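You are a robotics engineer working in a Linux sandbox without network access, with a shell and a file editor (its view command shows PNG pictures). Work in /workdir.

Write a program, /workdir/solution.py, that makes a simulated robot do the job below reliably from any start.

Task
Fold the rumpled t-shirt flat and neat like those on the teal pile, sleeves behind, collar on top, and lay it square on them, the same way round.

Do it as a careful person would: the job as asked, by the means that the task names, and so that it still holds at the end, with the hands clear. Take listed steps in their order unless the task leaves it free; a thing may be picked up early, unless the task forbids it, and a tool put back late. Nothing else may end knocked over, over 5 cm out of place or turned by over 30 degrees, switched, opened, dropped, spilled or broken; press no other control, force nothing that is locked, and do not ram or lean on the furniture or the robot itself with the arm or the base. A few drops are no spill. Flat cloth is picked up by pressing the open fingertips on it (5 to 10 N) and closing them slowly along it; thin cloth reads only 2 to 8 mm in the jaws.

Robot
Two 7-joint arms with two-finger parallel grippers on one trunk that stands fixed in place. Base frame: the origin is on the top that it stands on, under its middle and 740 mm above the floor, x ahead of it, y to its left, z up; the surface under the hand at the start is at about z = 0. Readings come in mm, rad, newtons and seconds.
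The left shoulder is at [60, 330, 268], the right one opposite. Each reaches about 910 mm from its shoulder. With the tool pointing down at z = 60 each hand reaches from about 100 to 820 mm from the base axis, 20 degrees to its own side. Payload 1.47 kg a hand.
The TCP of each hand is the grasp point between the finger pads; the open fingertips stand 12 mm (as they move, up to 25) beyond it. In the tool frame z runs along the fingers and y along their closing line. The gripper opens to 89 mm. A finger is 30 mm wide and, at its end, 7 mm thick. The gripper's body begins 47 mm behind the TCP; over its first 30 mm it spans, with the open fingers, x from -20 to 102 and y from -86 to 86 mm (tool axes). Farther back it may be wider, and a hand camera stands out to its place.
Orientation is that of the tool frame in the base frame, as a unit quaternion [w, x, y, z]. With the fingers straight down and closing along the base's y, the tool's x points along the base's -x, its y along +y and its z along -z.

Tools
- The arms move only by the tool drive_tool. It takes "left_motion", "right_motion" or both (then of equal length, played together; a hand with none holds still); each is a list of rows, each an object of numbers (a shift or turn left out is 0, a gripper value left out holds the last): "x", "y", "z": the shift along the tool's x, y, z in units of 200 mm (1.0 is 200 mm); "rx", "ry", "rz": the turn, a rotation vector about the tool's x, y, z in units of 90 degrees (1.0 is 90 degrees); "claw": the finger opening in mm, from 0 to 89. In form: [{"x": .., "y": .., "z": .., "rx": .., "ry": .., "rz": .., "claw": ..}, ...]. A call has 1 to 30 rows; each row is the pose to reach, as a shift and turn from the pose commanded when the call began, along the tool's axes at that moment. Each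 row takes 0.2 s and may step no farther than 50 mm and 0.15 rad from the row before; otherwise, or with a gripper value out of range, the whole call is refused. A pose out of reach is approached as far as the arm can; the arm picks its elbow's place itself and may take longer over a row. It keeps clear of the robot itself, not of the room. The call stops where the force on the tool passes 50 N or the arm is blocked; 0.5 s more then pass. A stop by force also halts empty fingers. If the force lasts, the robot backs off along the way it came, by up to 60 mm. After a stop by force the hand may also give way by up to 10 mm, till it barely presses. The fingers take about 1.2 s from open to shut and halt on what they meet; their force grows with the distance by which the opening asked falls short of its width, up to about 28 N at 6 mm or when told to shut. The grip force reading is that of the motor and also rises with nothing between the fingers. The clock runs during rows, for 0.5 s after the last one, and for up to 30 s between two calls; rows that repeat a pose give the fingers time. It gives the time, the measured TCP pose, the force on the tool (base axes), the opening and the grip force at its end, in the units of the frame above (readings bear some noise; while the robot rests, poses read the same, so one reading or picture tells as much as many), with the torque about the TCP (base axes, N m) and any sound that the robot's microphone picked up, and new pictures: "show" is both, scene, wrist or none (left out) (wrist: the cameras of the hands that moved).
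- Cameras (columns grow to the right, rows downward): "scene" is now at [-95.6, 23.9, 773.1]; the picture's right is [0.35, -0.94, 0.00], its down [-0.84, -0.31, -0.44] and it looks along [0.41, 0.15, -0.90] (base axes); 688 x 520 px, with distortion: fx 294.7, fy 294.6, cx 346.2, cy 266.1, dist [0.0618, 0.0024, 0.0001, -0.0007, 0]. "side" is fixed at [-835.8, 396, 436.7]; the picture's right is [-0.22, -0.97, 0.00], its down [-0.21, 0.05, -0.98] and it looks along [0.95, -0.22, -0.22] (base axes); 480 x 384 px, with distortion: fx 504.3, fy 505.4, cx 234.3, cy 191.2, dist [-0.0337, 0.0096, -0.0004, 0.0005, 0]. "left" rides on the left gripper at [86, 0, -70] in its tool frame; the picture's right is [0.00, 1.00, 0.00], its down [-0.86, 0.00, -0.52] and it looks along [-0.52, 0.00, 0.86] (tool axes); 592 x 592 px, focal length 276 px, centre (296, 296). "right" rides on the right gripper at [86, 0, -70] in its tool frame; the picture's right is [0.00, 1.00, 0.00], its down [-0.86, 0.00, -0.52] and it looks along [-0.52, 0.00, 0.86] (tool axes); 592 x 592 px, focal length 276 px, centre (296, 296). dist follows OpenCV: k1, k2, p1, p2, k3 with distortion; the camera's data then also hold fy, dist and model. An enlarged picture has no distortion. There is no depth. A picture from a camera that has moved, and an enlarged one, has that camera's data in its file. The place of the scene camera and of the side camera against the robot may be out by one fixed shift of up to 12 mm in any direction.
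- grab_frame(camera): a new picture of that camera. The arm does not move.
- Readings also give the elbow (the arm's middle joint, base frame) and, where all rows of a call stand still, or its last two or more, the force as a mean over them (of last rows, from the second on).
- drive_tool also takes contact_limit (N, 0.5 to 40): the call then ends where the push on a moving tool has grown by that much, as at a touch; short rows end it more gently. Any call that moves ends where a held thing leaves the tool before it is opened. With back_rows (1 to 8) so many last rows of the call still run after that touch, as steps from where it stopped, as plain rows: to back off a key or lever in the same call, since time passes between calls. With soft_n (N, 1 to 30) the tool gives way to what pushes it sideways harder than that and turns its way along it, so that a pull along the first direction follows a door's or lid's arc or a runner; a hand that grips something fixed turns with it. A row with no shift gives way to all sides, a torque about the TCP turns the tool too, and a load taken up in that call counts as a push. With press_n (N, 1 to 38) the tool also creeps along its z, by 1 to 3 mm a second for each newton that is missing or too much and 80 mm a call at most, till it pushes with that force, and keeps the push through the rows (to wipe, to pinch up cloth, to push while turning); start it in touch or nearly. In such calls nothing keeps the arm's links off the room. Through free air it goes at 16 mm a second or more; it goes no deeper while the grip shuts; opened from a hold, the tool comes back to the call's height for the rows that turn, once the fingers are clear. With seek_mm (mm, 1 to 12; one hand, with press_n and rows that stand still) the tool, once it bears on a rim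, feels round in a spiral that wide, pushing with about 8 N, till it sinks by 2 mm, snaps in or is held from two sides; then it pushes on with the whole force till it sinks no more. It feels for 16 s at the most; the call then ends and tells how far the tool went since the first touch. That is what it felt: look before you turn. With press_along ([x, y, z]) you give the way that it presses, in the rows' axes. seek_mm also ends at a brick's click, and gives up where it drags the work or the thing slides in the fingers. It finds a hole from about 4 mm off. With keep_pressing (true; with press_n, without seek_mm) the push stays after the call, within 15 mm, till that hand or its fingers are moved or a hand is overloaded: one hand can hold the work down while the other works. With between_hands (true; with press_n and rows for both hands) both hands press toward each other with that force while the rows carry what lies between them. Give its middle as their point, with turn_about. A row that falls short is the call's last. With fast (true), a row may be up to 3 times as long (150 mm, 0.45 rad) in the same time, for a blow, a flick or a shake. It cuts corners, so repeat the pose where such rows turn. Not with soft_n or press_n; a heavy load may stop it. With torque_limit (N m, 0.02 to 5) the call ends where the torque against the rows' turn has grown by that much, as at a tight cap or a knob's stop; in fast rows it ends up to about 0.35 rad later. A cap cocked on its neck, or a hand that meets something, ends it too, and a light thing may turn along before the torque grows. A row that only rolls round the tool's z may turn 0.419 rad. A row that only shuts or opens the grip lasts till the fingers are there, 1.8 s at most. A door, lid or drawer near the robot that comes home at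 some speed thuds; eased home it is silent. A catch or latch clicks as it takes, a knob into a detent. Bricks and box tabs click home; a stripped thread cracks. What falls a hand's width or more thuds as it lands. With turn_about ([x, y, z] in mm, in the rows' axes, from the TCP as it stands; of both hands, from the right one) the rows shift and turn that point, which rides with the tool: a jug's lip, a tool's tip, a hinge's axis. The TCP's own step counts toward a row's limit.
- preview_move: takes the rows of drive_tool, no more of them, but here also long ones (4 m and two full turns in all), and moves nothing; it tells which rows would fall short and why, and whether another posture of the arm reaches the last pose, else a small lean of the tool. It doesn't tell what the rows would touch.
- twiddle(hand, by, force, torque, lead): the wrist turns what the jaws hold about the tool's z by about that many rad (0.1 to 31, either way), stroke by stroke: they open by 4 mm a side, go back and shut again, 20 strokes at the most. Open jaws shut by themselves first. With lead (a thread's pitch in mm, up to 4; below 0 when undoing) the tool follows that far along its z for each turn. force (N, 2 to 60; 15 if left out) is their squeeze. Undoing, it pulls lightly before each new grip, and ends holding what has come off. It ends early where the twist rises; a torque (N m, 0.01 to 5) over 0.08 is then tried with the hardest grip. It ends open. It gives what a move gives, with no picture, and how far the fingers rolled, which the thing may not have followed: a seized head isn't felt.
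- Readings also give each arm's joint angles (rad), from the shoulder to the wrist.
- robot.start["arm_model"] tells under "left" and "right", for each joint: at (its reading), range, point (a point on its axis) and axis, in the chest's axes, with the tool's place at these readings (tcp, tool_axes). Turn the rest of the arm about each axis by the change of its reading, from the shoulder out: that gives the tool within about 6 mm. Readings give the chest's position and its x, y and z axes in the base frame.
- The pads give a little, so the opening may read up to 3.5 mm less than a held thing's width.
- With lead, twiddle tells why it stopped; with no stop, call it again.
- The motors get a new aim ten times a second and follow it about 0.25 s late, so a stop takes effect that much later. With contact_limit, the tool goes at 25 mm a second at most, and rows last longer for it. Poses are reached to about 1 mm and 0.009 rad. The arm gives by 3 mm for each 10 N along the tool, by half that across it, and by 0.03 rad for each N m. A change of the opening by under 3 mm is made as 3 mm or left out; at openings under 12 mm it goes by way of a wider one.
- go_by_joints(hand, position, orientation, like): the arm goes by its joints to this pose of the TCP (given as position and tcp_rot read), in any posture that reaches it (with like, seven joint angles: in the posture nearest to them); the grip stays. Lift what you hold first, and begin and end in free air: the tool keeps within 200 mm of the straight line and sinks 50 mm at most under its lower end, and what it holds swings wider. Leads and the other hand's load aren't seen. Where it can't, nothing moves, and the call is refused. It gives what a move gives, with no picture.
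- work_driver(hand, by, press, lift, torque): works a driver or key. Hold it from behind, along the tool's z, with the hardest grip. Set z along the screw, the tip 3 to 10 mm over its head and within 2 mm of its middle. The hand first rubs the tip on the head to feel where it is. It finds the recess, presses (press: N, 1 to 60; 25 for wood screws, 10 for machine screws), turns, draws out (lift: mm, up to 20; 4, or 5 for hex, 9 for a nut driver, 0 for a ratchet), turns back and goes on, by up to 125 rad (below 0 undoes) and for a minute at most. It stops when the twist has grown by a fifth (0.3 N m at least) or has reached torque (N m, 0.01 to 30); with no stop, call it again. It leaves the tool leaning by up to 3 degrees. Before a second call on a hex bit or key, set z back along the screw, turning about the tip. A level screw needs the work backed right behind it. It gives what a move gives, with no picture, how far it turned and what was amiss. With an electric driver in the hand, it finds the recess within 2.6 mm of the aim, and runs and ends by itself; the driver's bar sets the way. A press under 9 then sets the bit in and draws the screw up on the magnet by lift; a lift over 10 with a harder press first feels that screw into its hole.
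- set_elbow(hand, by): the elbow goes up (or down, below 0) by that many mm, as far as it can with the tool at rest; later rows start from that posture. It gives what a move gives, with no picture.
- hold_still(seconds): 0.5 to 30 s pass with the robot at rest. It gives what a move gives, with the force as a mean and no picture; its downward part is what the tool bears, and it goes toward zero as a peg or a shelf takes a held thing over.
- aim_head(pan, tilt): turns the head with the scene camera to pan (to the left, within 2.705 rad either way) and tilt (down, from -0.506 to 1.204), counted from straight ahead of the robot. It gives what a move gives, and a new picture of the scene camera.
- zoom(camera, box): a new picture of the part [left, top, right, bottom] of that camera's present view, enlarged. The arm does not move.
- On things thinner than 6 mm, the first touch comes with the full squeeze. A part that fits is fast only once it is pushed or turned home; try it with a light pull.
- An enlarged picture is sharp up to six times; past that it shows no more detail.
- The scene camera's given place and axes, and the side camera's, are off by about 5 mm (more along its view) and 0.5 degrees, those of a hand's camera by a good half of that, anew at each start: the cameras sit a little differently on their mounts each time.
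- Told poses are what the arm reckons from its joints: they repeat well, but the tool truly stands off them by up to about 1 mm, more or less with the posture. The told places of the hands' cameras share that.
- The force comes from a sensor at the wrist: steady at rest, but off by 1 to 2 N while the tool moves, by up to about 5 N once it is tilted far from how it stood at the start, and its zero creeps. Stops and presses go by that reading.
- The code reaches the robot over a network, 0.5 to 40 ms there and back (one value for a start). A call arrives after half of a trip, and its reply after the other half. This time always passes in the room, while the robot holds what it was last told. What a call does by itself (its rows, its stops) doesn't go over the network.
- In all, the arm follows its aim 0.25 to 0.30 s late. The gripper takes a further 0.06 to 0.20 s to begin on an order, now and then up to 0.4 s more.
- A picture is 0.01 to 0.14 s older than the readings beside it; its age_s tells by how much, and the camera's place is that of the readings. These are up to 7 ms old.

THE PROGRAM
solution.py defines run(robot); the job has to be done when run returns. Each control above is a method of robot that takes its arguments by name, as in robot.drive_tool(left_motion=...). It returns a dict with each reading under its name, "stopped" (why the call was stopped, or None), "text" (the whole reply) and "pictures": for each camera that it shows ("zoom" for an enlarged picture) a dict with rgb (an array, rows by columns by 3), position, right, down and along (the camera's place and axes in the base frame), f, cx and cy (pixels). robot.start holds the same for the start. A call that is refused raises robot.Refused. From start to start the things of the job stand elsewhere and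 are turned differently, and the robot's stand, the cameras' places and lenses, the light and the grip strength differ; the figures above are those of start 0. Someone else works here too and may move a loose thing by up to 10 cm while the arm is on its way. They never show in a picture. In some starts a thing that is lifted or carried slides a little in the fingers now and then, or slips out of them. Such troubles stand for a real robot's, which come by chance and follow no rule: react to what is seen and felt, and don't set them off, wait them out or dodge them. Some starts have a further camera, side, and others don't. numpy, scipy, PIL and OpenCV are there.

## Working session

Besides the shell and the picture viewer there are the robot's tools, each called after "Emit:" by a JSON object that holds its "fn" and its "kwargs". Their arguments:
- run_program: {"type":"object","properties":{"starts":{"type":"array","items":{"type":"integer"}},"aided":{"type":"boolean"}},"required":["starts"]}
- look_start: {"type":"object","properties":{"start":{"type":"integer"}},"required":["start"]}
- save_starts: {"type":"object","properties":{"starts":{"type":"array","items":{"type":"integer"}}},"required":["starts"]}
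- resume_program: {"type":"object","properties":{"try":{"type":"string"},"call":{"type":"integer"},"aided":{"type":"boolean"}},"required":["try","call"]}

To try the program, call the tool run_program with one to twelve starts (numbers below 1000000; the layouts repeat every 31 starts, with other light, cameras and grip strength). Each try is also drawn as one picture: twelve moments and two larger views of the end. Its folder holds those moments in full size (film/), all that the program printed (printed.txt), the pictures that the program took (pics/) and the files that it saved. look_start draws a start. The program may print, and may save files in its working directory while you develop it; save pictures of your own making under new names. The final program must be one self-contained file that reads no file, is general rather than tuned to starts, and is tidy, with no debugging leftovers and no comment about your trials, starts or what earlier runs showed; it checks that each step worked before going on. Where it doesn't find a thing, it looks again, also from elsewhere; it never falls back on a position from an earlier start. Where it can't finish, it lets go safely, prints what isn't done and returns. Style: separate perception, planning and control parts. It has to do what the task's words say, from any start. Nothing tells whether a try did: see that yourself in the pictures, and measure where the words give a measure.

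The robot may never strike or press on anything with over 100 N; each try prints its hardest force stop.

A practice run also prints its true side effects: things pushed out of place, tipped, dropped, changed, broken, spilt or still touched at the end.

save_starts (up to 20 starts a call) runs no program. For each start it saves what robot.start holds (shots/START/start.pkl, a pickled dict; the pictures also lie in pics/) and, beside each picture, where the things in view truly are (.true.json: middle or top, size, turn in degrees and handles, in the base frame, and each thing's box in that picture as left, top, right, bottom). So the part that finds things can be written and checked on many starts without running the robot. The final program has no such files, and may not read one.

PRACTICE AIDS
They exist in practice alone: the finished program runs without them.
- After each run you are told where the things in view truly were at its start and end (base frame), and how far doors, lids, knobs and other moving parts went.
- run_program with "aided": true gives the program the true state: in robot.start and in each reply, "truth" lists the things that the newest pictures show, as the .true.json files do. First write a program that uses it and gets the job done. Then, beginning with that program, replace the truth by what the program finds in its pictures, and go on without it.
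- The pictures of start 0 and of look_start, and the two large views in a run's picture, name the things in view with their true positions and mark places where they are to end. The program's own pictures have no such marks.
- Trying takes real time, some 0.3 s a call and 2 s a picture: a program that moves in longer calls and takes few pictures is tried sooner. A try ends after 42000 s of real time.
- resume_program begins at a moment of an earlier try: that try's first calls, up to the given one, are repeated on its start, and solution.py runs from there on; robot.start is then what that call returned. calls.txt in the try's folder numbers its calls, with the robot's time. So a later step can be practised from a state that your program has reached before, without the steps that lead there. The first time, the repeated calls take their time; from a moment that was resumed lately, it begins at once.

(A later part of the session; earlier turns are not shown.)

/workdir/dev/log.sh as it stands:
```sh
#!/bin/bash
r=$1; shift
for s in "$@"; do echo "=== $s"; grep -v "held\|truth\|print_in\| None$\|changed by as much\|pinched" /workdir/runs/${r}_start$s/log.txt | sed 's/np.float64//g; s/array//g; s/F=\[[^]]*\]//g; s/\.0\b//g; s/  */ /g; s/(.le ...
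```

```bash
cd /workdir; dev/log.sh 016 34 51 61 45
```

```text
=== 34
[20s#10] pile (([269.5, 148.3]), (-171.6), [('left', 1), ('right', 1), ('right', -1)]) [([270, 149, 31], 188), ([268, 152, 10], 185)]
[42s#22] pic7 area 351 seen 0.93 len 270
[42s#22] ERRAND draw out 0 ('right',) pinch [ 157. -188. 0.] -86 0 landing [330. 5. 550.] [ 330. -490. 25.] -90 
[84s#47] pic8 area 501 seen 1.00 len 399
[84s#47] ERRAND spread 0  pinch [ 326. -317. 0.] 92 363 landing [ 482. -285. 320.] [ 197. -285. 25.] 90 
[108s#56] fitted [ 482. -285. 320.] [ 197. -285. 25.] 90 439
[126s#66] pic9 area 767 seen 0.98 len 458
[126s#66] hem [[357, -183], [169, -89]]
[126s#66] ERRAND lay -1  pinch [ 263. -136. 0.] 153 210 landing [ 475. -186. 432.] [ 178. -186. 25.] 90 
[153s#77] hanging (np.int64(426), np.True_)
[153s#77] fitted [ 575. -186. 446.] [ 178. -186. 25.] 90 232
[173s#88] pic12 area 922 seen 0.50 len 471
[173s#88] hem [[142, -294], [149, -74]]
[173s#88] an option has no plan
[173s#88] an option has no plan
[173s#88] ERRAND draw out 0 ('right',) pinch [ 450. -376. 0.] -61 0 landing [330. 5. 550.] [ 330. -490. 25.] -90 
[206s#102] pic13 area 485 seen 0.97 len 443
[206s#102] ERRAND spread 0  pinch [ 311. -292. 0.] 94 407 landing [ 482. -285. 320.] [ 197. -285. 25.] 90 
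[228s#112] fitted [ 482. -285. 320.] [ 197. -285. 25.] 90 466
[247s#122] pic14 area 881 seen 0.96 len 494
[247s#122] shoulders [[390, -269], [230, -457]]
[247s#122] ERRAND lay 1  pinch [ 310. -363. 0.] 50 247 landing [ 480. -186. 417.] [ 178. -186. 25.] 90 
[279s#135] hanging (np.int64(398), np.False_)
[279s#135] fitted [ 480. -186. 418.] [ 178. -186. 25.] 90 263
[299s#146] pic17 area 930 seen 0.77 len 429
[299s#146] body ([291, -204], 179)
[299s#146] end_places [[375, -341], [399, -69]]
[299s#146] ERRAND lay -1  pinch [ 387. -205. 0.] 85 273 landing [ 475. -186. 432.] [ 178. -186. 25.] 90 
[324s#156] hanging (np.int64(422), np.True_)
[324s#156] fitted [ 575. -186. 442.] [ 178. -186. 25.] 90 303
[343s#167] pic20 area 989 seen 0.50 len 480
[343s#167] body ([275, -191], -3)
[343s#167] end_places [[433, -73], [433, -323]]
[343s#167] ERRAND lay 1  pinch [ 433. -198. 0.] 90 250 landing [ 480. -186. 417.] [ 178. -186. 25.] 90 
[369s#177] hanging (np.int64(318), np.False_)
[369s#177] fitted [ 480. -186. 338.] [ 178. -186. 25.] 90 273
[389s#189] pic23 area 941 seen 0.80 len 452
[389s#189] body ([332, -181], 184)
[389s#189] end_places [[417, -311], [415, -38]]
[389s#189] ERRAND lay -1  pinch [ 416. -175. 0.] 90 273 landing [ 475. -186. 432.] [ 178. -186. 25.] 90 
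[411s#199] hanging (np.int64(426), np.True_)
[411s#199] fitted [ 575. -186. 446.] [ 178. -186. 25.] 90 300
[430s#210] pic26 area 968 seen 0.51 len 469
[430s#210] body ([281, -198], -2)
[430s#210] end_places [[433, -78], [433, -328]]
[430s#210] ERRAND lay 1  pinch [ 433. -203. 0.] 90 250 landing [ 480. -186. 417.] [ 178. -186. 25.] 90 
[456s#219] hanging (np.int64(310), np.False_)
[456s#219] fitted [ 473. -186. 330.] [ 178. -186. 25.] 90 273
[474s#230] pic29 area 920 seen 0.74 len 428
[474s#230] body ([333, -182], 183)
[474s#230] hem [[382, -36], [172, -24]]
[474s#230] ERRAND draw out 0 ('right',) pinch [378. -42. 0.] 84 0 landing [ 330. -535. 550.] [330. -40. 25.] 90 
[515s#249] pic30 area 445 seen 1.00 len 486
[515s#249] ERRAND spread 0  pinch [ 308. -251. 0.] 85 450 landing [ 482. -285. 320.] [ 197. -285. 25.] 90 
[539s#259] fitted [ 482. -285. 320.] [ 197. -285. 25.] 90 520
[558s#270] pic31 area 829 seen 0.97 len 500
[558s#270] shoulders [[384, -274], [228, -470]]
[558s#270] ERRAND lay 1  pinch [ 306. -372. 0.] 51 251 landing [ 480. -186. 417.] [ 178. -186. 25.] 90 
[589s#287] hanging (np.int64(394), np.False_)
[589s#287] fitted [ 480. -186. 414.] [ 178. -186. 25.] 90 278
[600s#292] Not done: the shirt does not lie folded on the pile.
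=== 51
[28s#12] pile (([ 98.1, 511.9]), (-173.7), []) [([98, 513, 31], 186), ([96, 517, 10], 183)]
[48s#22] SLIDE [ 98. 512.] [280. 390.]
[76s#33] slid l: [264. 540. 180.] z=[ 0.05 -0.41 -0.91] o=69.9 r: [ 380. -400. 385.] z=[ 0. -0. -1.] o=88.7 
[85s#36] pile (([294.8, 396.4]), (-168), [('right', 1)]) [([302, 394, 31], 193), ([283, 386, 10], 188)]
[108s#44] pic10 area 362 seen 0.98 len 273
[108s#44] ERRAND draw out 0 ('right',) pinch [160. 15. 0.] -54 0 landing [311. 241. 550.] [ 311. -254. 25.] -90 
[141s#58] pic12 area 532 seen 0.77 len 458
[141s#58] ERRAND spread 0  pinch [301. -55. 0.] 93 424 landing [423. -29. 320.] [178. -29. 25.] 90 
[170s#70] fitted [423. -29. 320.] [178. -29. 25.] 90 479
[188s#83] pic14 area 800 seen 0.87 len 495
[188s#83] hem [[351, 72], [146, 212]]
[188s#83] ERRAND lay -1  pinch [248. 142. 0.] 146 248 landing [435. 10. 432.] [178. 10. 25.] 90 
[228s#107] hanging (np.int64(394), np.True_)
[228s#107] fitted [535. 10. 414.] [178. 10. 25.] 90 268
[254s#125] pic17 area 794 seen 0.50 len 420
[254s#125] body ([280, 1], -2)
[254s#125] end_places [[385, 123], [385, -127]]
[254s#125] ERRAND lay 1  pinch [385. -2. 0.] 90 250 landing [420. 10. 417.] [178. 10. 25.] 90 
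[283s#137] hanging (300, np.False_)
[283s#137] fitted [420. 10. 320.] [178. 10. 25.] 90 277
[309s#155] pic20 area 637 seen 0.74 len 423
[309s#155] ERRAND draw out 0 ('right',) pinch [209. 224. 0.] 74 0 landing [311. 241. 550.] [ 311. -254. 25.] 90 
[350s#176] pic22 area 601 seen 0.69 len 433
[350s#176] ERRAND spread 0  pinch [318. -83. 0.] 88 398 landing [423. -29. 320.] [178. -29. 25.] 90 
[374s#188] fitted [423. -29. 320.] [178. -29. 25.] 90 471
[394s#201] pic24 area 667 seen 0.79 len 447
[394s#201] ERRAND draw out 0 ('right',) pinch [318. 46. 0.] 46 0 landing [311. 241. 550.] [ 311. -254. 25.] 90 
[427s#217] pic26 area 557 seen 0.70 len 427
[427s#217] ERRAND spread 0  pinch [291. -96. 0.] 96 391 landing [423. -29. 320.] [178. -29. 25.] 90 
[451s#229] fitted [423. -29. 320.] [178. -29. 25.] 90 451
[478s#247] pic28 area 717 seen 0.86 len 484
[478s#247] shoulders [[352, 64], [281, -174]]
[478s#247] ERRAND lay 1  pinch [316. -55. 0.] 74 249 landing [420. 10. 417.] [178. 10. 25.] 90 
[506s#257] hanging (np.int64(418), np.False_)
[506s#257] fitted [420. 10. 438.] [178. 10. 25.] 90 279
[549s#292] pic31 area 844 seen 0.80 len 443
[549s#292] ERRAND draw out 0 ('right',) pinch [388. -38. 0.] -37 0 landing [311. 241. 550.] [ 311. -254. 25.] -90 
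[579s#308] pic33 area 673 seen 0.70 len 487
[579s#308] ERRAND spread 0  pinch [321. -39. 0.] 85 451 landing [423. -29. 320.] [178. -29. 25.] 90 
[601s#318] fitted [423. -29. 320.] [178. -29. 25.] 90 517
[620s#332] pic35 area 721 seen 0.91 len 495
[620s#332] ERRAND draw out 0 ('right',) pinch [ 306. -175. 0.] -47 0 landing [311. 241. 550.] [ 311. -254. 25.] -90 
[651s#344] Not done: the shirt does not lie folded on the pile.
[659s#348] SLIDE [293. 396.] [ 98. 512.]
[684s#356] slid l: [264. 546. 180.] z=[-0.4 -0.09 -0.91] o=69.9 r: [ 380. -399. 385.] z=[-0. -0. -1.] o=40.5 
[692s#359] SLIDE [130. 508.] [ 98. 512.]
[704s#361] slid l: [263. 547. 180.] z=[-0.4 -0.09 -0.91] o=69.9 r: [ 380. -399. 385.] z=[-0. -0. -1.] o=40.5 
=== 61
[26s#10] pile (([261.3, 492.9]), (-148.2), []) [([265, 497, 31], 211), ([263, 508, 10], 209)]
[29s#12] pic4 area 352 seen 1.00 len 267
[29s#12] ERRAND draw out 0 ('right',) pinch [353. 111. 0.] -38 0 landing [422. 244. 550.] [ 253. -221. 25.] -110 
[70s#30] SLIDE [261. 493.] [325. 390.]
[85s#35] slid l: [246. 517. 180.] z=[ 0.21 -0.35 -0.91] o=69.9 r: [ 380. -400. 385.] z=[ 0. -0. -1.] o=40.3 
[93s#38] pile (([331.1, 393.9]), (-143.7), [('right', 1)]) [([333, 392, 31], 216), ([332, 401, 10], 213)]
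[99s#41] pic7 area 484 seen 1.00 len 456
[99s#41] ERRAND spread 0  pinch [318. -49. 0.] 68 420 landing [520. -69. 320.] [235. -69. 25.] 90 
[126s#50] fitted [520. -69. 320.] [235. -69. 25.] 90 478
[141s#60] pic8 area 795 seen 1.00 len 510
[141s#60] hem [[435, 41], [245, 164]]
[141s#60] ERRAND lay -1  pinch [340. 103. 0.] 147 227 landing [535. 29. 432.] [178. 29. 25.] 90 
[166s#72] hanging (np.int64(414), np.True_)
[166s#72] fitted [577. 29. 434.] [178. 29. 25.] 90 305
[188s#85] pic10 area 1247 seen 0.78 len 535
[188s#85] body ([255, 14], 1)
[188s#85] fold_line ([348, 23], 1)
[188s#85] ERRAND halve -1  pinch [348. 23. 0.] 91 245 landing [442. -10. 265.] [230. -10. 12.] 90 
[210s#95] fitted [442. -10. 265.] [230. -10. 12.] 90 269
[235s#116] pic13 area 793 seen 1.00 len 441
[235s#116] pack ([327, -6], -3)
[235s#116] PACK ([327, -6], -3) length 234 print 90 ('neck', [81, 11], 'own', [[52, 136], [51, -139], [9, -196], [-14, 206]])
[244s#121] pile (([330.4, 393.7]), (-143.7), [('right', 1)]) [([333, 392, 31], 216), ([332, 401, 10], 213)]
[244s#121] ERRAND stack 0  pinch [306. 85. 0.] 177 140 landing [400. 343. 422.] [394. 351. 56.] 36 
[329s#183] STACKED ['it sticks out over the pile'] 
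[329s#183] seen extent [-141. -110.] [102. 96.] prints [([-43., -1.])]
[329s#183] local corners [[88, -81], [87, 84], [-121, 77], [-127, -55]] neck [74. 4.] own [[91, 53], [55, 7], [26, 11], [-20, -35]]
[329s#186] The shirt has to be folded again: it sticks out over the pile
[329s#186] ERRAND draw out 0 ('right',) pinch [330. 394. 67.] -144 0 landing [219. 224. 550.] [ 388. -241. 25.] -70 
[382s#209] pic37 area 528 seen 0.98 len 406
[382s#209] ERRAND spread 0  pinch [ 319. -132. 0.] 124 371 landing [520. -69. 320.] [235. -69. 25.] 90 
[412s#221] fitted [520. -69. 320.] [235. -69. 25.] 90 432
[429s#233] pic38 area 902 seen 0.99 len 470
[429s#233] hem [[384, 100], [200, 140]]
[429s#233] ERRAND lay -1  pinch [292. 120. 0.] 168 188 landing [535. 29. 432.] [178. 29. 25.] 90 
[461s#249] hanging (np.int64(426), np.False_)
[461s#249] fitted [535. 29. 446.] [178. 29. 25.] 90 249
[484s#262] pic40 area 1016 seen 0.81 len 453
[484s#262] body ([269, 27], 4)
[484s#262] end_places [[485, 168], [481, -83]]
[484s#262] ERRAND lay 1  pinch [483. 42. 0.] 89 251 landing [520. 10. 417.] [178. 10. 25.] 90 
[504s#269] A step went wrong: a hand has no cloth
[517s#277] pic41 area 871 seen 1.00 len 395
[517s#277] body ([206, 22], 8)
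[517s#277] end_places [[351, 167], [369, -82]]
[517s#277] ERRAND lay 1  pinch [360. 43. 0.] 94 250 landing [520. 10. 417.] [178. 10. 25.] 90 
[543s#287] hanging (np.int64(406), np.True_)
[543s#287] fitted [569. 10. 426.] [178. 10. 25.] 90 284
[562s#298] pic43 area 1043 seen 0.91 len 461
[562s#298] body ([346, 27], 188)
[562s#298] fold_line ([343, 33], 188)
[562s#298] ERRAND halve 1  pinch [343. 33. 0.] 98 245 landing [218. -10. 265.] [430. -10. 12.] 90 
[586s#312] A step went wrong: there is no way to lay the shirt down
[604s#313] Not done: the shirt does not lie folded on the pile.
[616s#321] SLIDE [331. 400.] [261. 493.]
[625s#324] slid l: [351. 372. 180.] z=[-0.24 0.33 -0.91] o=69.6 r: [ 380. -399. 385.] z=[ 0. 0. -1.] o=49.9 
=== 45
[23s#12] pile (([229.2, 64.6]), (159.9), [('left', 1), ('left', -1), ('right', 1), ('right', -1)]) [([226, 59, 31], 159), ([232, 62, 10], 156)]
[40s#18] pic5 area 356 seen 1.00 len 271
[40s#18] ERRAND draw out 0 ('right',) pinch [ 363. -331. 0.] -41 0 landing [ 311. -113. 550.] [ 311. -608. 25.] -90 
[69s#30] pic6 area 533 seen 1.00 len 449
[69s#30] ERRAND spread 0  pinch [ 302. -400. 0.] 93 414 landing [ 481. -383. 320.] [ 216. -383. 25.] 90 
[92s#40] fitted [ 481. -383. 320.] [ 216. -383. 25.] 90 468
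[115s#51] pic7 area 799 seen 1.00 len 490
[115s#51] hem [[377, -296], [197, -174]]
[115s#51] ERRAND lay -1  pinch [ 287. -235. 0.] 146 218 landing [ 475. -304. 432.] [ 178. -304. 25.] 90 
[144s#62] hanging (np.int64(422), np.True_)
[144s#62] fitted [ 575. -304. 442.] [ 178. -304. 25.] 90 246
[164s#75] pic10 area 975 seen 0.75 len 458
[164s#75] body ([288, -314], -1)
[164s#75] end_places [[437, -192], [437, -442]]
[164s#75] ERRAND lay 1  pinch [ 437. -317. 0.] 90 250 landing [ 480. -304. 417.] [ 178. -304. 25.] 90 
[192s#85] hanging (np.int64(310), np.False_)
[192s#85] fitted [ 473. -304. 330.] [ 178. -304. 25.] 90 285
[217s#95] pic12 area 972 seen 0.80 len 443
[217s#95] body ([340, -311], 178)
[217s#95] end_places [[425, -450], [437, -178]]
[217s#95] ERRAND lay -1  pinch [ 431. -314. 0.] 87 272 landing [ 475. -304. 432.] [ 178. -304. 25.] 90 
[247s#106] hanging (np.int64(422), np.True_)
[247s#106] fitted [ 575. -304. 442.] [ 178. -304. 25.] 90 289
[273s#119] pic15 area 975 seen 0.75 len 461
[273s#119] body ([273, -305], -1)
[273s#119] end_places [[437, -183], [437, -433]]
[273s#119] ERRAND lay 1  pinch [ 437. -308. 0.] 90 250 landing [ 480. -304. 417.] [ 178. -304. 25.] 90 
[299s#130] hanging (np.int64(318), np.True_)
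[299s#130] fitted [ 481. -304. 338.] [ 178. -304. 25.] 90 273
[320s#140] pic17 area 976 seen 0.79 len 444
[320s#140] body ([338, -300], 181)
[320s#140] end_places [[435, -435], [431, -163]]
[320s#140] ERRAND lay -1  pinch [ 433. -299. 0.] 91 272 landing [ 475. -304. 432.] [ 178. -304. 25.] 90 
[347s#151] hanging (np.int64(426), np.True_)
[347s#151] fitted [ 575. -304. 446.] [ 178. -304. 25.] 90 288
[381s#167] pic20 area 1054 seen 0.65 len 484
[381s#167] body ([262, -302], -2)
[381s#167] hem [[439, -131], [162, -158]]
[381s#167] ERRAND draw out 0 ('right',) pinch [ 439. -142. 0.] 95 0 landing [ 311. -653. 550.] [ 311. -158. 25.] 90 
[418s#184] pic21 area 482 seen 0.96 len 409
[418s#184] ERRAND spread 0  pinch [ 303. -338. 0.] 89 374 landing [ 481. -383. 320.] [ 216. -383. 25.] 90 
[446s#194] fitted [ 481. -383. 320.] [ 216. -383. 25.] 90 423
[468s#204] pic22 area 530 seen 1.00 len 455
[468s#204] ERRAND draw out 0 ('right',) pinch [ 373. -379. 0.] 9 0 landing [ 311. -113. 550.] [ 311. -608. 25.] 90 
[497s#217] pic23 area 470 seen 0.99 len 407
[497s#217] ERRAND spread 0  pinch [ 301. -446. 0.] 90 372 landing [ 481. -383. 320.] [ 216. -383. 25.] 90 
[520s#227] ! left hand out of reach, approached as far as the arm can: row 9 (row 9: the arm is stretched; short by 3 mm and 0 rad)
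[520s#227] A step went wrong: an arm fell short
[532s#234] pic24 area 581 seen 1.00 len 463
[532s#234] ERRAND spread 0  pinch [ 298. -479. 0.] 80 412 landing [ 481. -383. 320.] [ 216. -383. 25.] 90 
[565s#247] fitted [ 481. -383. 320.] [ 216. -383. 25.] 90 476
[583s#258] pic25 area 661 seen 0.95 len 517
[583s#258] ERRAND draw out 0 ('right',) pinch [ 361. -408. 0.] 0 0 landing [ 311. -113. 550.] [ 311. -608. 25.] -90 
[613s#272] Not done: the shirt does not lie folded on the pile.
```

```bash
cd /workdir; dev/log.sh 016 37 57 35
```

```text
=== 37
[25s#12] pile (([204.5, 99.8]), (-158.4), [('left', 1), ('right', 1)]) [([206, 101, 31], 201), ([204, 107, 10], 198)]
[41s#19] pic5 area 354 seen 0.99 len 270
[41s#19] ERRAND draw out 0 ('right',) pinch [ 347. -317. 0.] -60 0 landing [311. -34. 550.] [ 311. -529. 25.] -90 
[72s#33] pic6 area 483 seen 1.00 len 410
[72s#33] ERRAND spread 0  pinch [ 305. -342. 0.] 92 375 landing [ 482. -343. 320.] [ 197. -343. 25.] 90 
[98s#43] fitted [ 482. -343. 320.] [ 197. -343. 25.] 90 423
[129s#60] pic8 area 808 seen 1.00 len 439
[129s#60] ERRAND draw out 0 ('right',) pinch [ 400. -263. 0.] 17 0 landing [311. -34. 550.] [ 311. -529. 25.] 90 
[163s#76] pic9 area 436 seen 0.97 len 383
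[163s#76] ERRAND spread 0  pinch [ 326. -367. 0.] 87 347 landing [ 482. -343. 320.] [ 197. -343. 25.] 90 
[194s#86] fitted [ 482. -343. 320.] [ 197. -343. 25.] 90 375
[227s#108] pic11 area 724 seen 1.00 len 433
[227s#108] hem [[184, -156], [378, -210]]
[227s#108] ERRAND lay -1  pinch [ 281. -183. 0.] 164 201 landing [ 475. -265. 432.] [ 178. -265. 25.] 90 
[253s#118] hanging (np.int64(414), np.False_)
[253s#118] fitted [ 475. -265. 434.] [ 178. -265. 25.] 90 313
[287s#135] pic14 area 826 seen 0.93 len 425
[287s#135] body ([271, -288], -10)
[287s#135] end_places [[405, -185], [335, -426]]
[287s#135] ERRAND lay 1  pinch [ 370. -305. 0.] 74 252 landing [ 480. -265. 417.] [ 178. -265. 25.] 90 
[315s#145] hanging (np.int64(414), np.False_)
[315s#145] fitted [ 480. -265. 434.] [ 178. -265. 25.] 90 277
[344s#161] pic17 area 997 seen 0.82 len 434
[344s#161] body ([246, -265], 184)
[344s#161] end_places [[397, -390], [405, -117]]
[344s#161] ERRAND lay -1  pinch [ 401. -253. 0.] 88 273 landing [ 475. -265. 432.] [ 178. -265. 25.] 90 
[367s#170] hanging (np.int64(358), np.True_)
[367s#170] fitted [ 521. -265. 378.] [ 178. -265. 25.] 90 320
[396s#184] stopped: stopped in row 1 (left hand): the arm was blocked (arm near the other arm); the commanded pose is now the measured one
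[396s#185] pic20 area 1029 seen 0.75 len 457
[396s#185] body ([350, -261], 0)
[396s#185] end_places [[437, -136], [435, -386]]
[396s#185] ERRAND lay 1  pinch [ 436. -261. 0.] 90 250 landing [ 480. -265. 417.] [ 178. -265. 25.] 90 
[417s#195] hanging (np.int64(398), np.False_)
[417s#195] fitted [ 480. -265. 418.] [ 178. -265. 25.] 90 265
[446s#211] pic23 area 1016 seen 0.82 len 429
[446s#211] body ([260, -269], 179)
[446s#211] end_places [[411, -407], [379, -135]]
[446s#211] ERRAND lay -1  pinch [ 395. -271. 0.] 97 274 landing [ 475. -265. 432.] [ 178. -265. 25.] 90 
[468s#221] hanging (np.int64(362), np.True_)
[468s#221] fitted [ 525. -265. 382.] [ 178. -265. 25.] 90 313
[498s#237] pic26 area 1033 seen 0.72 len 465
[498s#237] body ([341, -240], 7)
[498s#237] hem [[443, -364], [428, -92]]
[498s#237] ERRAND draw out 0 ('right',) pinch [ 441. -357. 0.] -24 0 landing [ 311. -574. 550.] [311. -79. 25.] -90 
[538s#252] pic27 area 503 seen 1.00 len 358
[538s#252] ERRAND draw out 0 ('right',) pinch [ 361. -371. 0.] -85 0 landing [311. -34. 550.] [ 311. -529. 25.] -90 
[576s#268] pic28 area 646 seen 1.00 len 462
[576s#268] ERRAND spread 0  pinch [ 262. -327. 0.] 104 426 landing [ 482. -343. 320.] [ 197. -343. 25.] 90 
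[606s#278] fitted [ 482. -343. 320.] [ 197. -343. 25.] 90 471
[635s#294] pic30 area 1037 seen 0.79 len 482
[635s#294] hem [[452, -224], [425, -487]]
[635s#294] ERRAND lay -1  pinch [ 439. -355. 0.] 84 264 landing [ 475. -265. 432.] [ 178. -265. 25.] 90 
[661s#304] hanging (np.int64(410), np.True_)
[661s#304] fitted [ 573. -265. 430.] [ 178. -265. 25.] 90 289
[671s#309] Not done: the shirt does not lie folded on the pile.
=== 57
[22s#9] pile (([ 245.9, -104. ]), (5.4), [('left', 1), ('right', 1)]) [([242, -106, 31], 5), ([244, -111, 10], 2)]
[39s#18] pic5 area 359 seen 1.00 len 272
[39s#18] ERRAND draw out 0 ('left',) pinch [201. 292. 0.] 108 0 landing [ 482. -280. 550.] [482. 215. 25.] 90 
[76s#34] pic6 area 468 seen 1.00 len 393
[76s#34] ERRAND spread 0  pinch [477. 46. 0.] 89 357 landing [539. 324. 320.] [254. 324. 25.] 90 
[104s#43] fitted [539. 324. 320.] [254. 324. 25.] 90 435
[125s#54] pic7 area 726 seen 0.99 len 459
[125s#54] ERRAND draw out 0 ('left',) pinch [460. 337. 0.] -1 0 landing [ 482. -280. 550.] [482. 215. 25.] -90 
[162s#68] pic8 area 620 seen 1.00 len 449
[162s#68] ERRAND spread 0  pinch [453. 41. 0.] 82 416 landing [539. 324. 320.] [254. 324. 25.] 90 
[184s#77] fitted [539. 324. 320.] [254. 324. 25.] 90 494
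[202s#89] pic9 area 866 seen 0.99 len 477
[202s#89] shoulders [[287, 517], [472, 346]]
[202s#89] an option has no plan
[202s#89] ERRAND draw out 0 ('left',) pinch [504. 230. 0.] -28 0 landing [ 482. -280. 550.] [482. 215. 25.] -90 
[241s#103] pic10 area 530 seen 1.00 len 439
[241s#103] ERRAND spread 0  pinch [470. 34. 0.] 89 404 landing [539. 324. 320.] [254. 324. 25.] 90 
[265s#112] fitted [539. 324. 320.] [254. 324. 25.] 90 490
[286s#124] pic11 area 930 seen 1.00 len 497
[286s#124] shoulders [[312, 555], [471, 365]]
[286s#124] an option has no plan
[286s#124] ERRAND draw out 0 ('left',) pinch [493. 239. 0.] -39 0 landing [ 482. -280. 550.] [482. 215. 25.] -90 
[323s#138] pic12 area 502 seen 1.00 len 423
[323s#138] an option has no plan
[323s#138] ERRAND draw out 0 ('left',) pinch [ 397. -134. 0.] -174 0 landing [482. 280. 550.] [ 482. -215. 25.] -135 
[356s#153] pic13 area 669 seen 1.00 len 453
[356s#153] an option has no plan
[356s#153] ERRAND draw out 0 ('left',) pinch [570. 181. 0.] 46 0 landing [ 482. -280. 550.] [482. 215. 25.] 90 
[392s#166] pic14 area 554 seen 1.00 len 469
[392s#166] ERRAND spread 0  pinch [503. -14. 0.] 97 434 landing [539. 324. 320.] [254. 324. 25.] 90 
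[426s#175] fitted [539. 324. 320.] [254. 324. 25.] 90 514
[446s#187] pic15 area 761 seen 0.98 len 461
[446s#187] shoulders [[258, 478], [427, 293]]
[446s#187] ERRAND lay 1  pinch [343. 385. 0.] 132 251 landing [579. 245. 417.] [197. 245. 25.] 90 
[481s#199] hanging (300, np.False_)
[481s#199] fitted [482. 245. 320.] [197. 245. 25.] 90 278
[501s#209] pic17 area 783 seen 1.00 len 499
[501s#209] ERRAND draw out 0 ('left',) pinch [455. 30. 0.] -54 0 landing [ 482. -280. 550.] [482. 215. 25.] -90 
[542s#223] pic18 area 594 seen 1.00 len 466
[542s#223] ERRAND spread 0  pinch [486. 12. 0.] 91 431 landing [539. 324. 320.] [254. 324. 25.] 90 
[566s#232] fitted [539. 324. 320.] [254. 324. 25.] 90 483
[577s#239] Not done: the shirt does not lie folded on the pile.
=== 35
[23s#9] pile (([284. , 295.1]), (174.6), [('left', 1), ('right', 1)]) [([285, 296, 31], 174), ([287, 309, 10], 172)]
[40s#16] pic5 area 352 seen 1.00 len 270
[40s#16] ERRAND draw out 0 ('right',) pinch [ 282. -133. 0.] -54 0 landing [311. 142. 550.] [ 311. -353. 25.] -90 
[70s#29] pic6 area 566 seen 0.99 len 445
[70s#29] ERRAND spread 0  pinch [ 299. -157. 0.] 99 410 landing [ 482. -128. 320.] [ 197. -128. 25.] 90 
[96s#38] fitted [ 482. -128. 320.] [ 197. -128. 25.] 90 491
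[111s#47] pic7 area 883 seen 1.00 len 503
[111s#47] hem [[381, -29], [178, 109]]
[111s#47] ERRAND lay -1  pinch [279. 40. 0.] 146 245 landing [475. -29. 432.] [178. -29. 25.] 90 
[134s#58] hanging (np.int64(426), np.True_)
[134s#58] fitted [575. -29. 446.] [178. -29. 25.] 90 275
[155s#70] pic9 area 1028 seen 0.73 len 495
[155s#70] body ([278, -50], 0)
[155s#70] end_places [[433, 74], [433, -176]]
[155s#70] ERRAND lay 1  pinch [433. -51. 0.] 90 250 landing [480. -29. 417.] [178. -29. 25.] 90 
[182s#81] hanging (np.int64(314), np.False_)
[182s#81] fitted [477. -29. 334.] [178. -29. 25.] 90 278
[202s#92] pic11 area 965 seen 0.90 len 434
[202s#92] body ([328, -36], 178)
[202s#92] end_places [[417, -175], [425, 97]]
[202s#92] ERRAND lay -1  pinch [421. -39. 0.] 88 272 landing [475. -29. 432.] [178. -29. 25.] 90 
[225s#103] hanging (np.int64(426), np.True_)
[225s#103] fitted [575. -29. 446.] [178. -29. 25.] 90 297
[248s#116] pic13 area 1036 seen 0.74 len 478
[248s#116] body ([260, -22], 2)
[248s#116] end_places [[433, 108], [433, -143]]
[248s#116] ERRAND lay 1  pinch [433. -17. 0.] 90 250 landing [480. -29. 417.] [178. -29. 25.] 90 
[275s#127] hanging (np.int64(322), np.True_)
[275s#127] fitted [485. -29. 342.] [178. -29. 25.] 90 269
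[296s#139] pic15 area 985 seen 0.80 len 449
[296s#139] body ([335, -33], 179)
[296s#139] end_places [[433, -171], [429, 101]]
[296s#139] ERRAND lay -1  pinch [431. -35. 0.] 91 272 landing [475. -29. 432.] [178. -29. 25.] 90 
[323s#150] hanging (np.int64(426), np.True_)
[323s#150] fitted [575. -29. 446.] [178. -29. 25.] 90 289
[348s#166] pic17 area 970 seen 0.74 len 464
[348s#166] body ([271, -25], 4)
[348s#166] hem [[164, 98], [181, -166]]
[348s#166] ERRAND draw out 0 ('right',) pinch [166. 92. 0.] 162 0 landing [ 311. -398. 550.] [311. 97. 25.] 90 
[382s#182] pic18 area 533 seen 1.00 len 472
[382s#182] ERRAND spread 0  pinch [ 284. -108. 0.] 83 438 landing [ 482. -128. 320.] [ 197. -128. 25.] 90 
[410s#192] fitted [ 482. -128. 320.] [ 197. -128. 25.] 90 507
[429s#202] pic19 area 883 seen 1.00 len 523
[429s#202] shoulders [[405, -123], [271, -333]]
[429s#202] ERRAND lay 1  pinch [ 338. -228. 0.] 57 250 landing [480. -29. 417.] [178. -29. 25.] 90 
[454s#212] hanging (np.int64(414), np.False_)
[454s#212] fitted [480. -29. 434.] [178. -29. 25.] 90 268
[480s#231] pic21 area 969 seen 0.89 len 428
[480s#231] body ([311, -1], 185)
[480s#231] end_places [[411, -129], [395, 143]]
[480s#231] ERRAND lay -1  pinch [403. 7. 0.] 93 272 landing [475. -29. 432.] [178. -29. 25.] 90 
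[507s#241] hanging (np.int64(406), np.True_)
[507s#241] fitted [569. -29. 426.] [178. -29. 25.] 90 308
[530s#254] pic23 area 1022 seen 0.74 len 482
[530s#254] body ([261, -30], -3)
[530s#254] fold_line ([333, -30], -3)
[530s#254] ERRAND halve -1  pinch [333. -30. 0.] 87 245 landing [ 352. -148. 265.] [202. 2. 12.] 45 
[581s#266] fitted [ 352. -148. 265.] [202. 2. 12.] 45 264
[609s#291] pic26 area 678 seen 1.00 len 381
[609s#291] pack ([268, -60], -49)
[609s#291] PACK ([268, -60], -49) length 223 print 97 ('neck', [88, 25], 'own', [[51, 118], [45, -139], [5, -174], [10, 172]])
[619s#297] pile (([283.9, 294.4]), (174.9), [('left', 1), ('right', 1)]) [([285, 296, 31], 174), ([287, 309, 10], 172)]
[619s#297] an option has no plan
[619s#297] ERRAND draw out 0 ('right',) pinch [ 308. -150. 0.] -44 0 landing [311. 142. 550.] [ 311. -353. 25.] -90 
[655s#308] Not done: the shirt does not lie folded on the pile.
```

```bash
cd /workdir; cat dev/states.py; python dev/states.py 016 34 45 35 51; grep -n "print_in\|fold_line" runs/016_start{34,45,35,51}/log.txt | head -60
```

```text
"""All shirt states seen in runs, as (name, after, Shirt, truth, picture record)."""
import sys; sys.path.insert(0,'/workdir/dev'); from looks import *
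def states(run,starts=None,only=None):
    for folder in sorted(glob.glob(f'/workdir/runs/{run}_start*'),key=lambda f:int(f.split('start')[1])):
        s=int(folder.split('start')[1])
        if starts and s not in starts: continue
        fs=sorted(glob.glob(folder+'/[0-9]*.png')); last='start'
        ns=[int(x) for x in open(folder+'/states.txt')] if os.path.exists(folder+'/states.txt') else None
        for f,g in zip(fs,fs[1:]+['']):
            if 'look' in f and (int(os.path.basename(f)[:3]) in ns if ns else 'look' not in g):
                d=load(f); last=d.get('last',last).replace(' ','')
                if only and last not in only: continue
                if d['pile']:
                    sh=Shirt.find([d['pic']],np.ones(GRID.shape[:2],bool),Frame(*d['pile']))
                    if sh:
                        if not d['shirt']: d['shirt']=dict(centre=[*sh.middle,0],own_corners=[],neck=[0,0,0])
                        yield f"{s}/{os.path.basename(f)[:3]}",last,sh,d['shirt'],d
            elif 'scene' in f: last=os.path.basename(f)[4:].split('_')[0]
def mark(im,d,pts,col,half=(230,300),mm=2,r=5):
    c=np.array(d['shirt']['centre'][:2])
    for p in np.atleast_2d(pts):
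        q=(c+half-p[:2])/mm; cv2.circle(im,(int(q[1]),int(q[0])),r,col,1 if r>2 else -1)
if __name__=='__main__':
    run=sys.argv[1]; rows=[]
    for s in map(int,sys.argv[2:]):
        ims=[];lab=[]
        for n,last,sh,t,d in states(run,[s]):
            if last=='start': continue
            im=topdown(d); ims.append(im); lab.append(n+' '+last)
        for k in range(0,len(ims),8):
            part=ims[k:k+8]; rows.append(mont(part+[0*ims[0]]*(8-len(part)),8,250,lab[k:k+8]+['']*(8-len(part))))
    cv2.imwrite('/workdir/view/a.png',np.vstack(rows))
runs/016_start34/log.txt:74:[299s/6406/#146]       print_in None
runs/016_start34/log.txt:75:[299s/6406/#146]       fold_line None
runs/016_start34/log.txt:90:[343s/7484/#167]       print_in None
runs/016_start34/log.txt:91:[343s/7484/#167]       fold_line None
runs/016_start34/log.txt:106:[389s/8498/#189]       print_in None
runs/016_start34/log.txt:107:[389s/8498/#189]       fold_line None
runs/016_start34/log.txt:122:[430s/9104/#210]       print_in None
runs/016_start34/log.txt:123:[430s/9104/#210]       fold_line None
runs/016_start34/log.txt:138:[474s/9841/#230]       print_in None
runs/016_start34/log.txt:139:[474s/9841/#230]       fold_line None
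runs/016_start45/log.txt:37:[164s/2659/#75]       print_in None
runs/016_start45/log.txt:38:[164s/2659/#75]       fold_line None
runs/016_start45/log.txt:52:[217s/3933/#95]       print_in None
runs/016_start45/log.txt:53:[217s/3933/#95]       fold_line None
runs/016_start45/log.txt:68:[273s/4853/#119]       print_in None
runs/016_start45/log.txt:69:[273s/4853/#119]       fold_line None
runs/016_start45/log.txt:84:[320s/5795/#140]       print_in None
runs/016_start45/log.txt:85:[320s/5795/#140]       fold_line None
runs/016_start45/log.txt:100:[381s/6647/#167]       print_in None
runs/016_start45/log.txt:101:[381s/6647/#167]       fold_line None
runs/016_start35/log.txt:37:[155s/2769/#70]       print_in None
runs/016_start35/log.txt:38:[155s/2769/#70]       fold_line None
runs/016_start35/log.txt:52:[202s/3963/#92]       print_in None
runs/016_start35/log.txt:53:[202s/3963/#92]       fold_line None
runs/016_start35/log.txt:68:[248s/4827/#116]       print_in None
runs/016_start35/log.txt:69:[248s/4827/#116]       fold_line None
runs/016_start35/log.txt:84:[296s/5952/#139]       print_in None
runs/016_start35/log.txt:85:[296s/5952/#139]       fold_line None
runs/016_start35/log.txt:100:[348s/7049/#166]       print_in None
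runs/016_start35/log.txt:101:[348s/7049/#166]       fold_line None
runs/016_start35/log.txt:137:[480s/9442/#231]       print_in None
runs/016_start35/log.txt:138:[480s/9442/#231]       fold_line None
runs/016_start35/log.txt:153:[530s/10166/#254]       print_in [165.0, 7.0]
runs/016_start35/log.txt:154:[530s/10166/#254]       fold_line ([333.0, -30.0], -3)
runs/016_start35/log.txt:165:[609s/11163/#291]       print_in [97.0, -24.0]
runs/016_start35/log.txt:167:[609s/11163/#291]       print_in [97.0, -24.0]
runs/016_start51/log.txt:41:[254s/3454/#125]       print_in None
runs/016_start51/log.txt:42:[254s/3454/#125]       fold_line None
```

View /workdir/view/a.png

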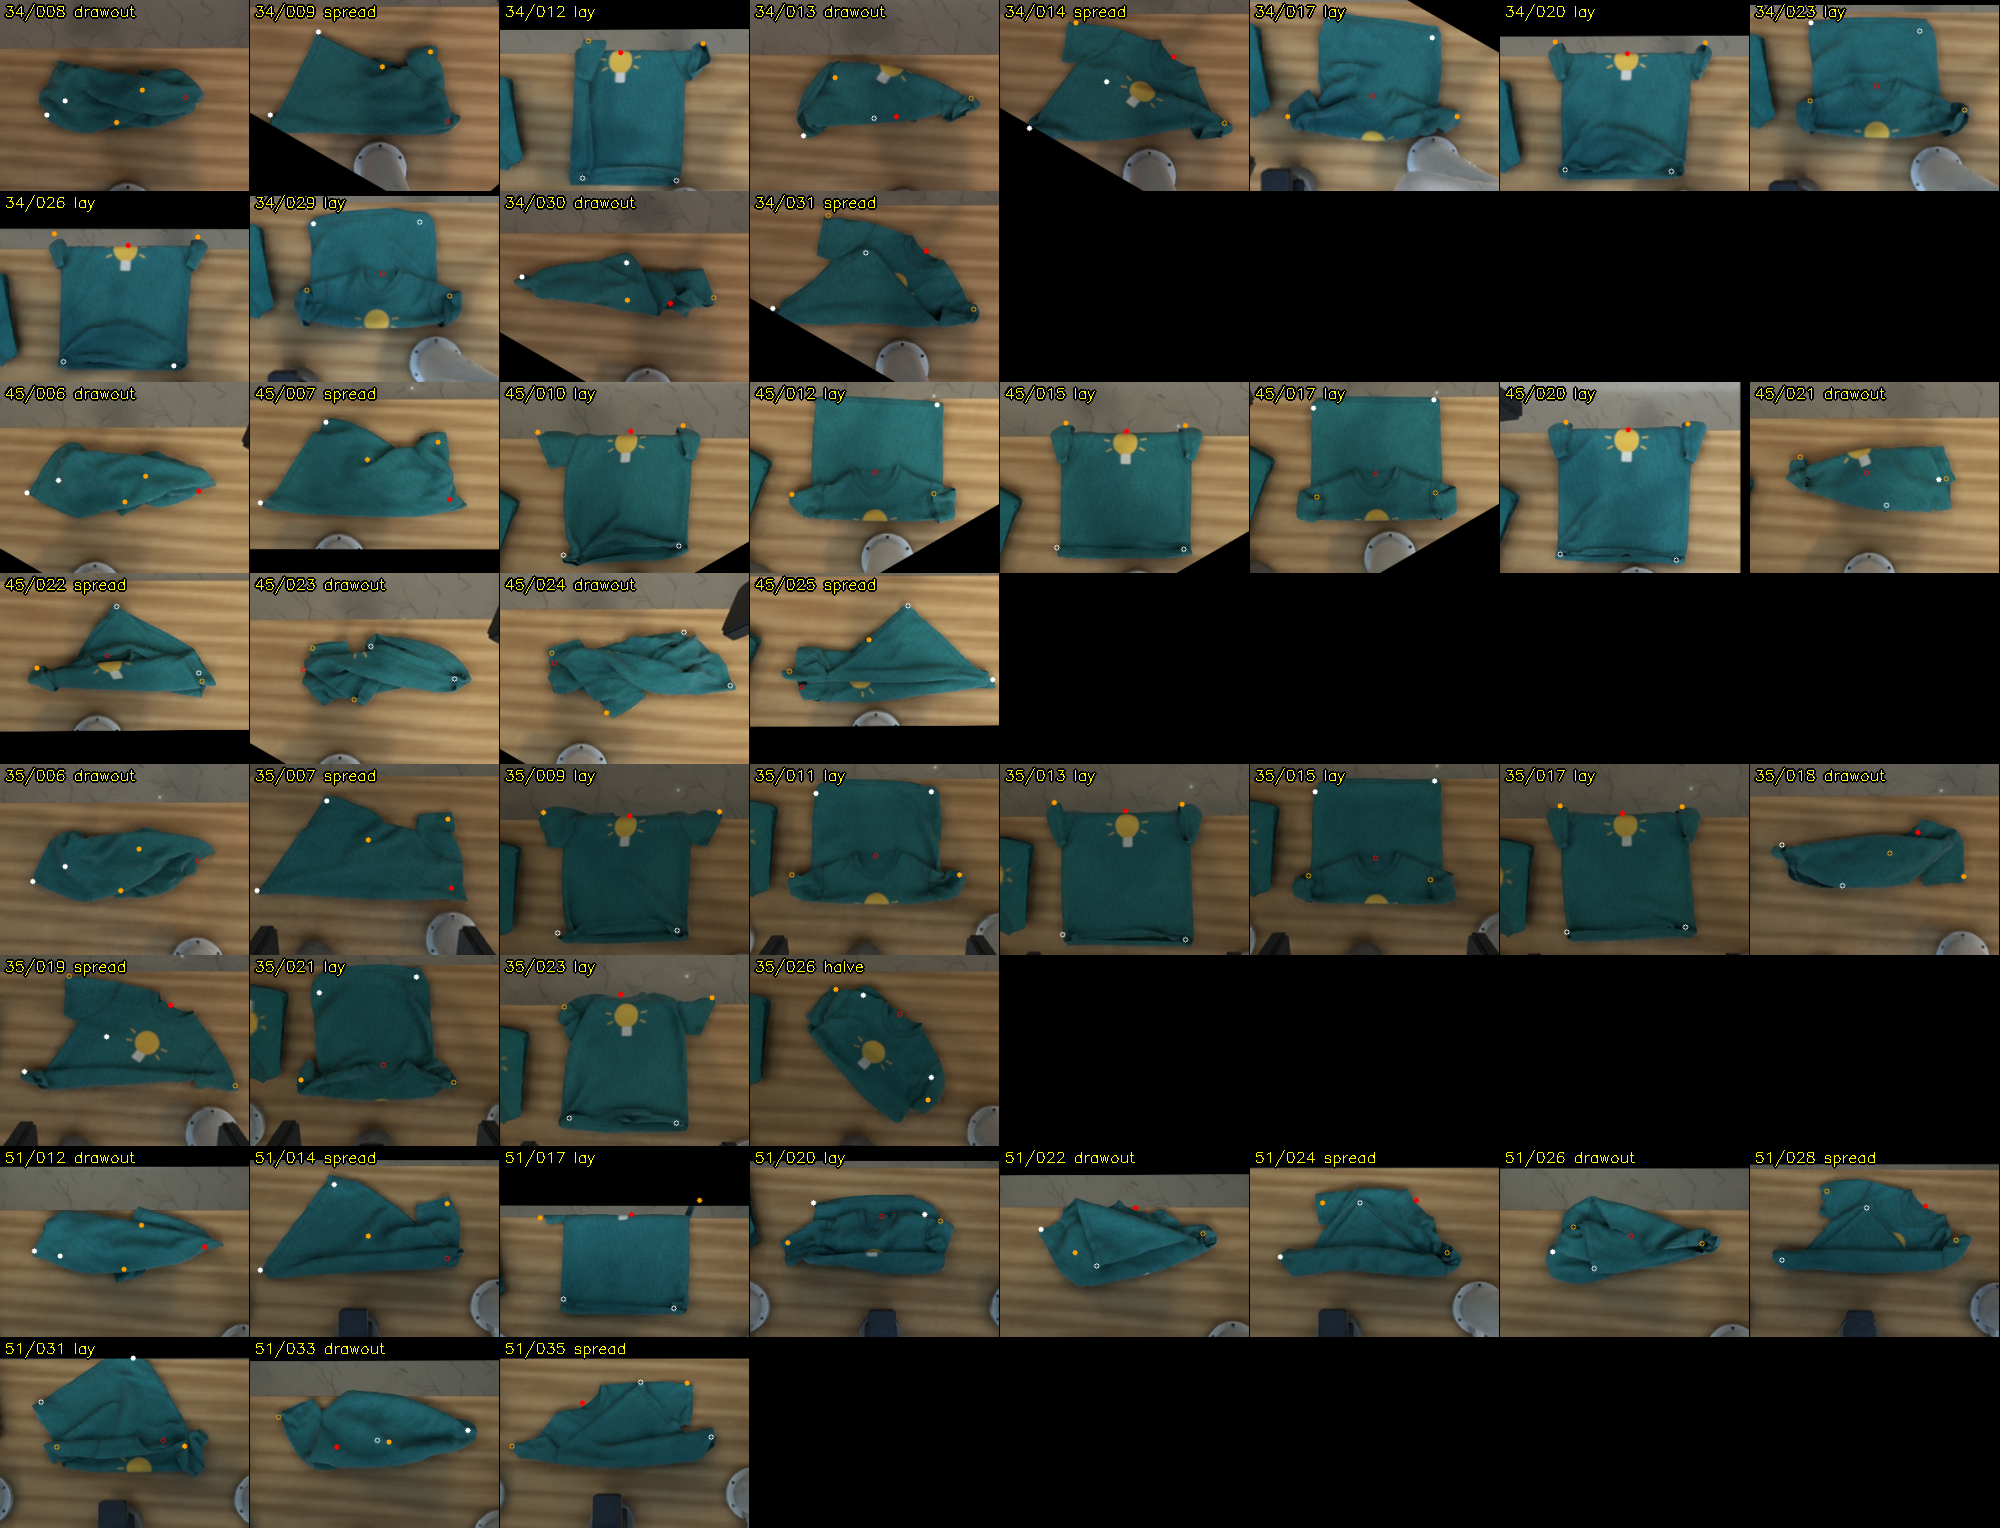

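```bash
cd /workdir; cat dev/final.py; python dev/final.py 016 62 50 56 135 47 61; grep -h "STACKED" runs/016_start{62,50,56,135,47,61}/log.txt | cut -c1-900
```

```text
"""final.py run starts... : top-down of the stacked shirt with the true pile's outline"""
import sys; sys.path.insert(0,'/workdir/dev'); from looks import *
import ast
def view(f,c,h,z,mm=0.8,half=170):
    d=load(f); F=Frame(np.array(c[:2]),h); g=F.world(half-np.moveaxis(np.indices((int(2*half/mm),)*2),0,-1)*mm)
    im=cv2.remap(d['pic']['rgb'][...,::-1],pixels(d['pic'],raised(g,z)).astype(np.float32),None,cv2.INTER_CUBIC)
    for m,col in((0,(255,255,255)),(15,(0,0,255))): cv2.rectangle(im,(int((half-94.5-m)/mm),int((half-114.5-m)/mm)),(int((half+94.5+m)/mm),int((half+114.5+m)/mm)),col,1)
    return im
if __name__=='__main__':
  ims=[];lab=[]
  for s in sys.argv[2:]:
    F=f'/workdir/runs/{sys.argv[1]}_start{s}' if '_' not in s else f'/workdir/runs/{s}'; L=open(F+'/log.txt').read()
    if 'STACKED' not in L: continue
    for g in sorted(glob.glob(F+'/*_final_scene.png')):
        f=F+'/%03d_look.png'%(int(g.split('/')[-1][:3])-1); d=load(f); im=view(f,*d['pile'],52); ims.append(np.clip(im.astype(float)*1.35,0,255).astype(np.uint8)); lab.append(s)
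  cv2.imwrite('/workdir/view/a.png',mont(ims,min(4,len(ims)),470,lab))
[468s/9257/#238] STACKED [] {'name': 'teal t-shirt', 'centre': [230.0, -57.0, 54.0], 'corners': [[349.0, -126.0, 57.0], [319.0, 45.0, 48.0], [126.0, 20.0, 55.0], [159.0, -158.0, 69.0]], 'top_z': 88.0, 'own_corners': [[333.0, -33.0, 46.0], [315.0, -69.0, 43.0], [241.0, -12.0, 43.0], [232.0, -111.0, 56.0]], 'lies_open': 0.27, 'neck': [344.0, -30.0, 48.0]}
[518s/9861/#261] STACKED [] {'name': 'teal t-shirt', 'centre': [230.0, -57.0, 53.0], 'corners': [[350.0, -127.0, 55.0], [321.0, 47.0, 45.0], [125.0, 21.0, 51.0], [161.0, -167.0, 57.0]], 'top_z': 76.0, 'own_corners': [[333.0, -33.0, 46.0], [315.0, -69.0, 43.0], [241.0, -12.0, 43.0], [232.0, -110.0, 55.0]], 'lies_open': 0.28, 'neck': [344.0, -28.0, 49.0]}
[403s/8657/#211] STACKED [] {'name': 'teal t-shirt', 'centre': [268.0, -260.0, 55.0], 'corners': [[385.0, -339.0, 49.0], [358.0, -155.0, 60.0], [167.0, -180.0, 62.0], [180.0, -357.0, 73.0]], 'top_z': 93.0, 'own_corners': [[351.0, -224.0, 49.0], [340.0, -263.0, 43.0], [264.0, -235.0, 42.0], [324.0, -287.0, 51.0]], 'lies_open': 0.28, 'neck': [380.0, -261.0, 43.0]}
[451s/9281/#235] STACKED [] {'name': 'teal t-shirt', 'centre': [267.0, -260.0, 53.0], 'corners': [[385.0, -338.0, 49.0], [360.0, -152.0, 54.0], [166.0, -179.0, 55.0], [178.0, -357.0, 62.0]], 'top_z': 82.0, 'own_corners': [[351.0, -224.0, 49.0], [340.0, -263.0, 43.0], [264.0, -237.0, 42.0], [324.0, -288.0, 50.0]], 'lies_open': 0.29, 'neck': [380.0, -261.0, 43.0]}
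[292s/6223/#166] STACKED [] {'name': 'teal t-shirt', 'centre': [277.0, 220.0, 59.0], 'corners': [[144.0, 252.0, 51.0], [245.0, 97.0, 48.0], [407.0, 201.0, 63.0], [336.0, 315.0, 70.0]], 'top_z': 95.0, 'own_corners': [[213.0, 158.0, 51.0], [201.0, 165.0, 44.0], [264.0, 192.0, 43.0], [242.0, 235.0, 73.0]], 'lies_open': 0.25, 'neck': [180.0, 176.0, 47.0]}
[344s/7170/#199] STACKED [] {'name': 'teal t-shirt', 'centre': [277.0, 221.0, 56.0], 'corners': [[143.0, 252.0, 50.0], [245.0, 97.0, 44.0], [409.0, 200.0, 55.0], [329.0, 324.0, 58.0]], 'top_z': 86.0, 'own_corners': [[213.0, 160.0, 51.0], [201.0, 165.0, 44.0], [264.0, 192.0, 43.0], [242.0, 236.0, 67.0]], 'lies_open': 0.27, 'neck': [178.0, 175.0, 46.0]}
[435s/7561/#201] STACKED [] {'name': 'teal t-shirt', 'centre': [305.0, 385.0, 57.0], 'corners': [[188.0, 469.0, 58.0], [209.0, 288.0, 43.0], [407.0, 310.0, 56.0], [409.0, 451.0, 75.0]], 'top_z': 89.0, 'own_corners': [[201.0, 319.0, 43.0], [223.0, 378.0, 51.0], [262.0, 346.0, 43.0], [295.0, 422.0, 64.0]], 'lies_open': 0.26, 'neck': [199.0, 385.0, 46.0]}
[486s/8401/#229] STACKED [] {'name': 'teal t-shirt', 'centre': [305.0, 386.0, 54.0], 'corners': [[188.0, 472.0, 56.0], [205.0, 292.0, 44.0], [407.0, 309.0, 58.0], [410.0, 458.0, 57.0]], 'top_z': 76.0, 'own_corners': [[202.0, 324.0, 43.0], [223.0, 379.0, 51.0], [262.0, 346.0, 43.0], [296.0, 422.0, 61.0]], 'lies_open': 0.26, 'neck': [199.0, 386.0, 46.0]}
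[305s/6604/#158] STACKED [] {'name': 'teal t-shirt', 'centre': [266.0, 124.0, 56.0], 'corners': [[127.0, 146.0, 61.0], [236.0, -2.0, 54.0], [394.0, 101.0, 59.0], [309.0, 231.0, 63.0]], 'top_z': 84.0, 'own_corners': [[218.0, 47.0, 53.0], [202.0, 69.0, 43.0], [252.0, 92.0, 43.0], [232.0, 136.0, 61.0]], 'lies_open': 0.28, 'neck': [168.0, 70.0, 46.0]}
[350s/7418/#186] STACKED [] {'name': 'teal t-shirt', 'centre': [265.0, 124.0, 54.0], 'corners': [[126.0, 147.0, 56.0], [235.0, -3.0, 50.0], [395.0, 100.0, 54.0], [309.0, 231.0, 59.0]], 'top_z': 78.0, 'own_corners': [[216.0, 49.0, 52.0], [202.0, 69.0, 43.0], [252.0, 92.0, 43.0], [234.0, 135.0, 57.0]], 'lies_open': 0.29, 'neck': [167.0, 71.0, 45.0]}
[329s/6926/#183] STACKED ['it sticks out over the pile'] {'name': 'teal t-shirt', 'centre': [351.0, 410.0, 56.0], 'corners': [[211.0, 407.0, 53.0], [310.0, 274.0, 50.0], [474.0, 403.0, 64.0], [400.0, 513.0, 71.0]], 'top_z': 85.0, 'own_corners': [[289.0, 297.0, 50.0], [290.0, 355.0, 43.0], [316.0, 370.0, 43.0], [326.0, 434.0, 60.0]], 'lies_open': 0.28, 'neck': [273.0, 346.0, 47.0]}
```

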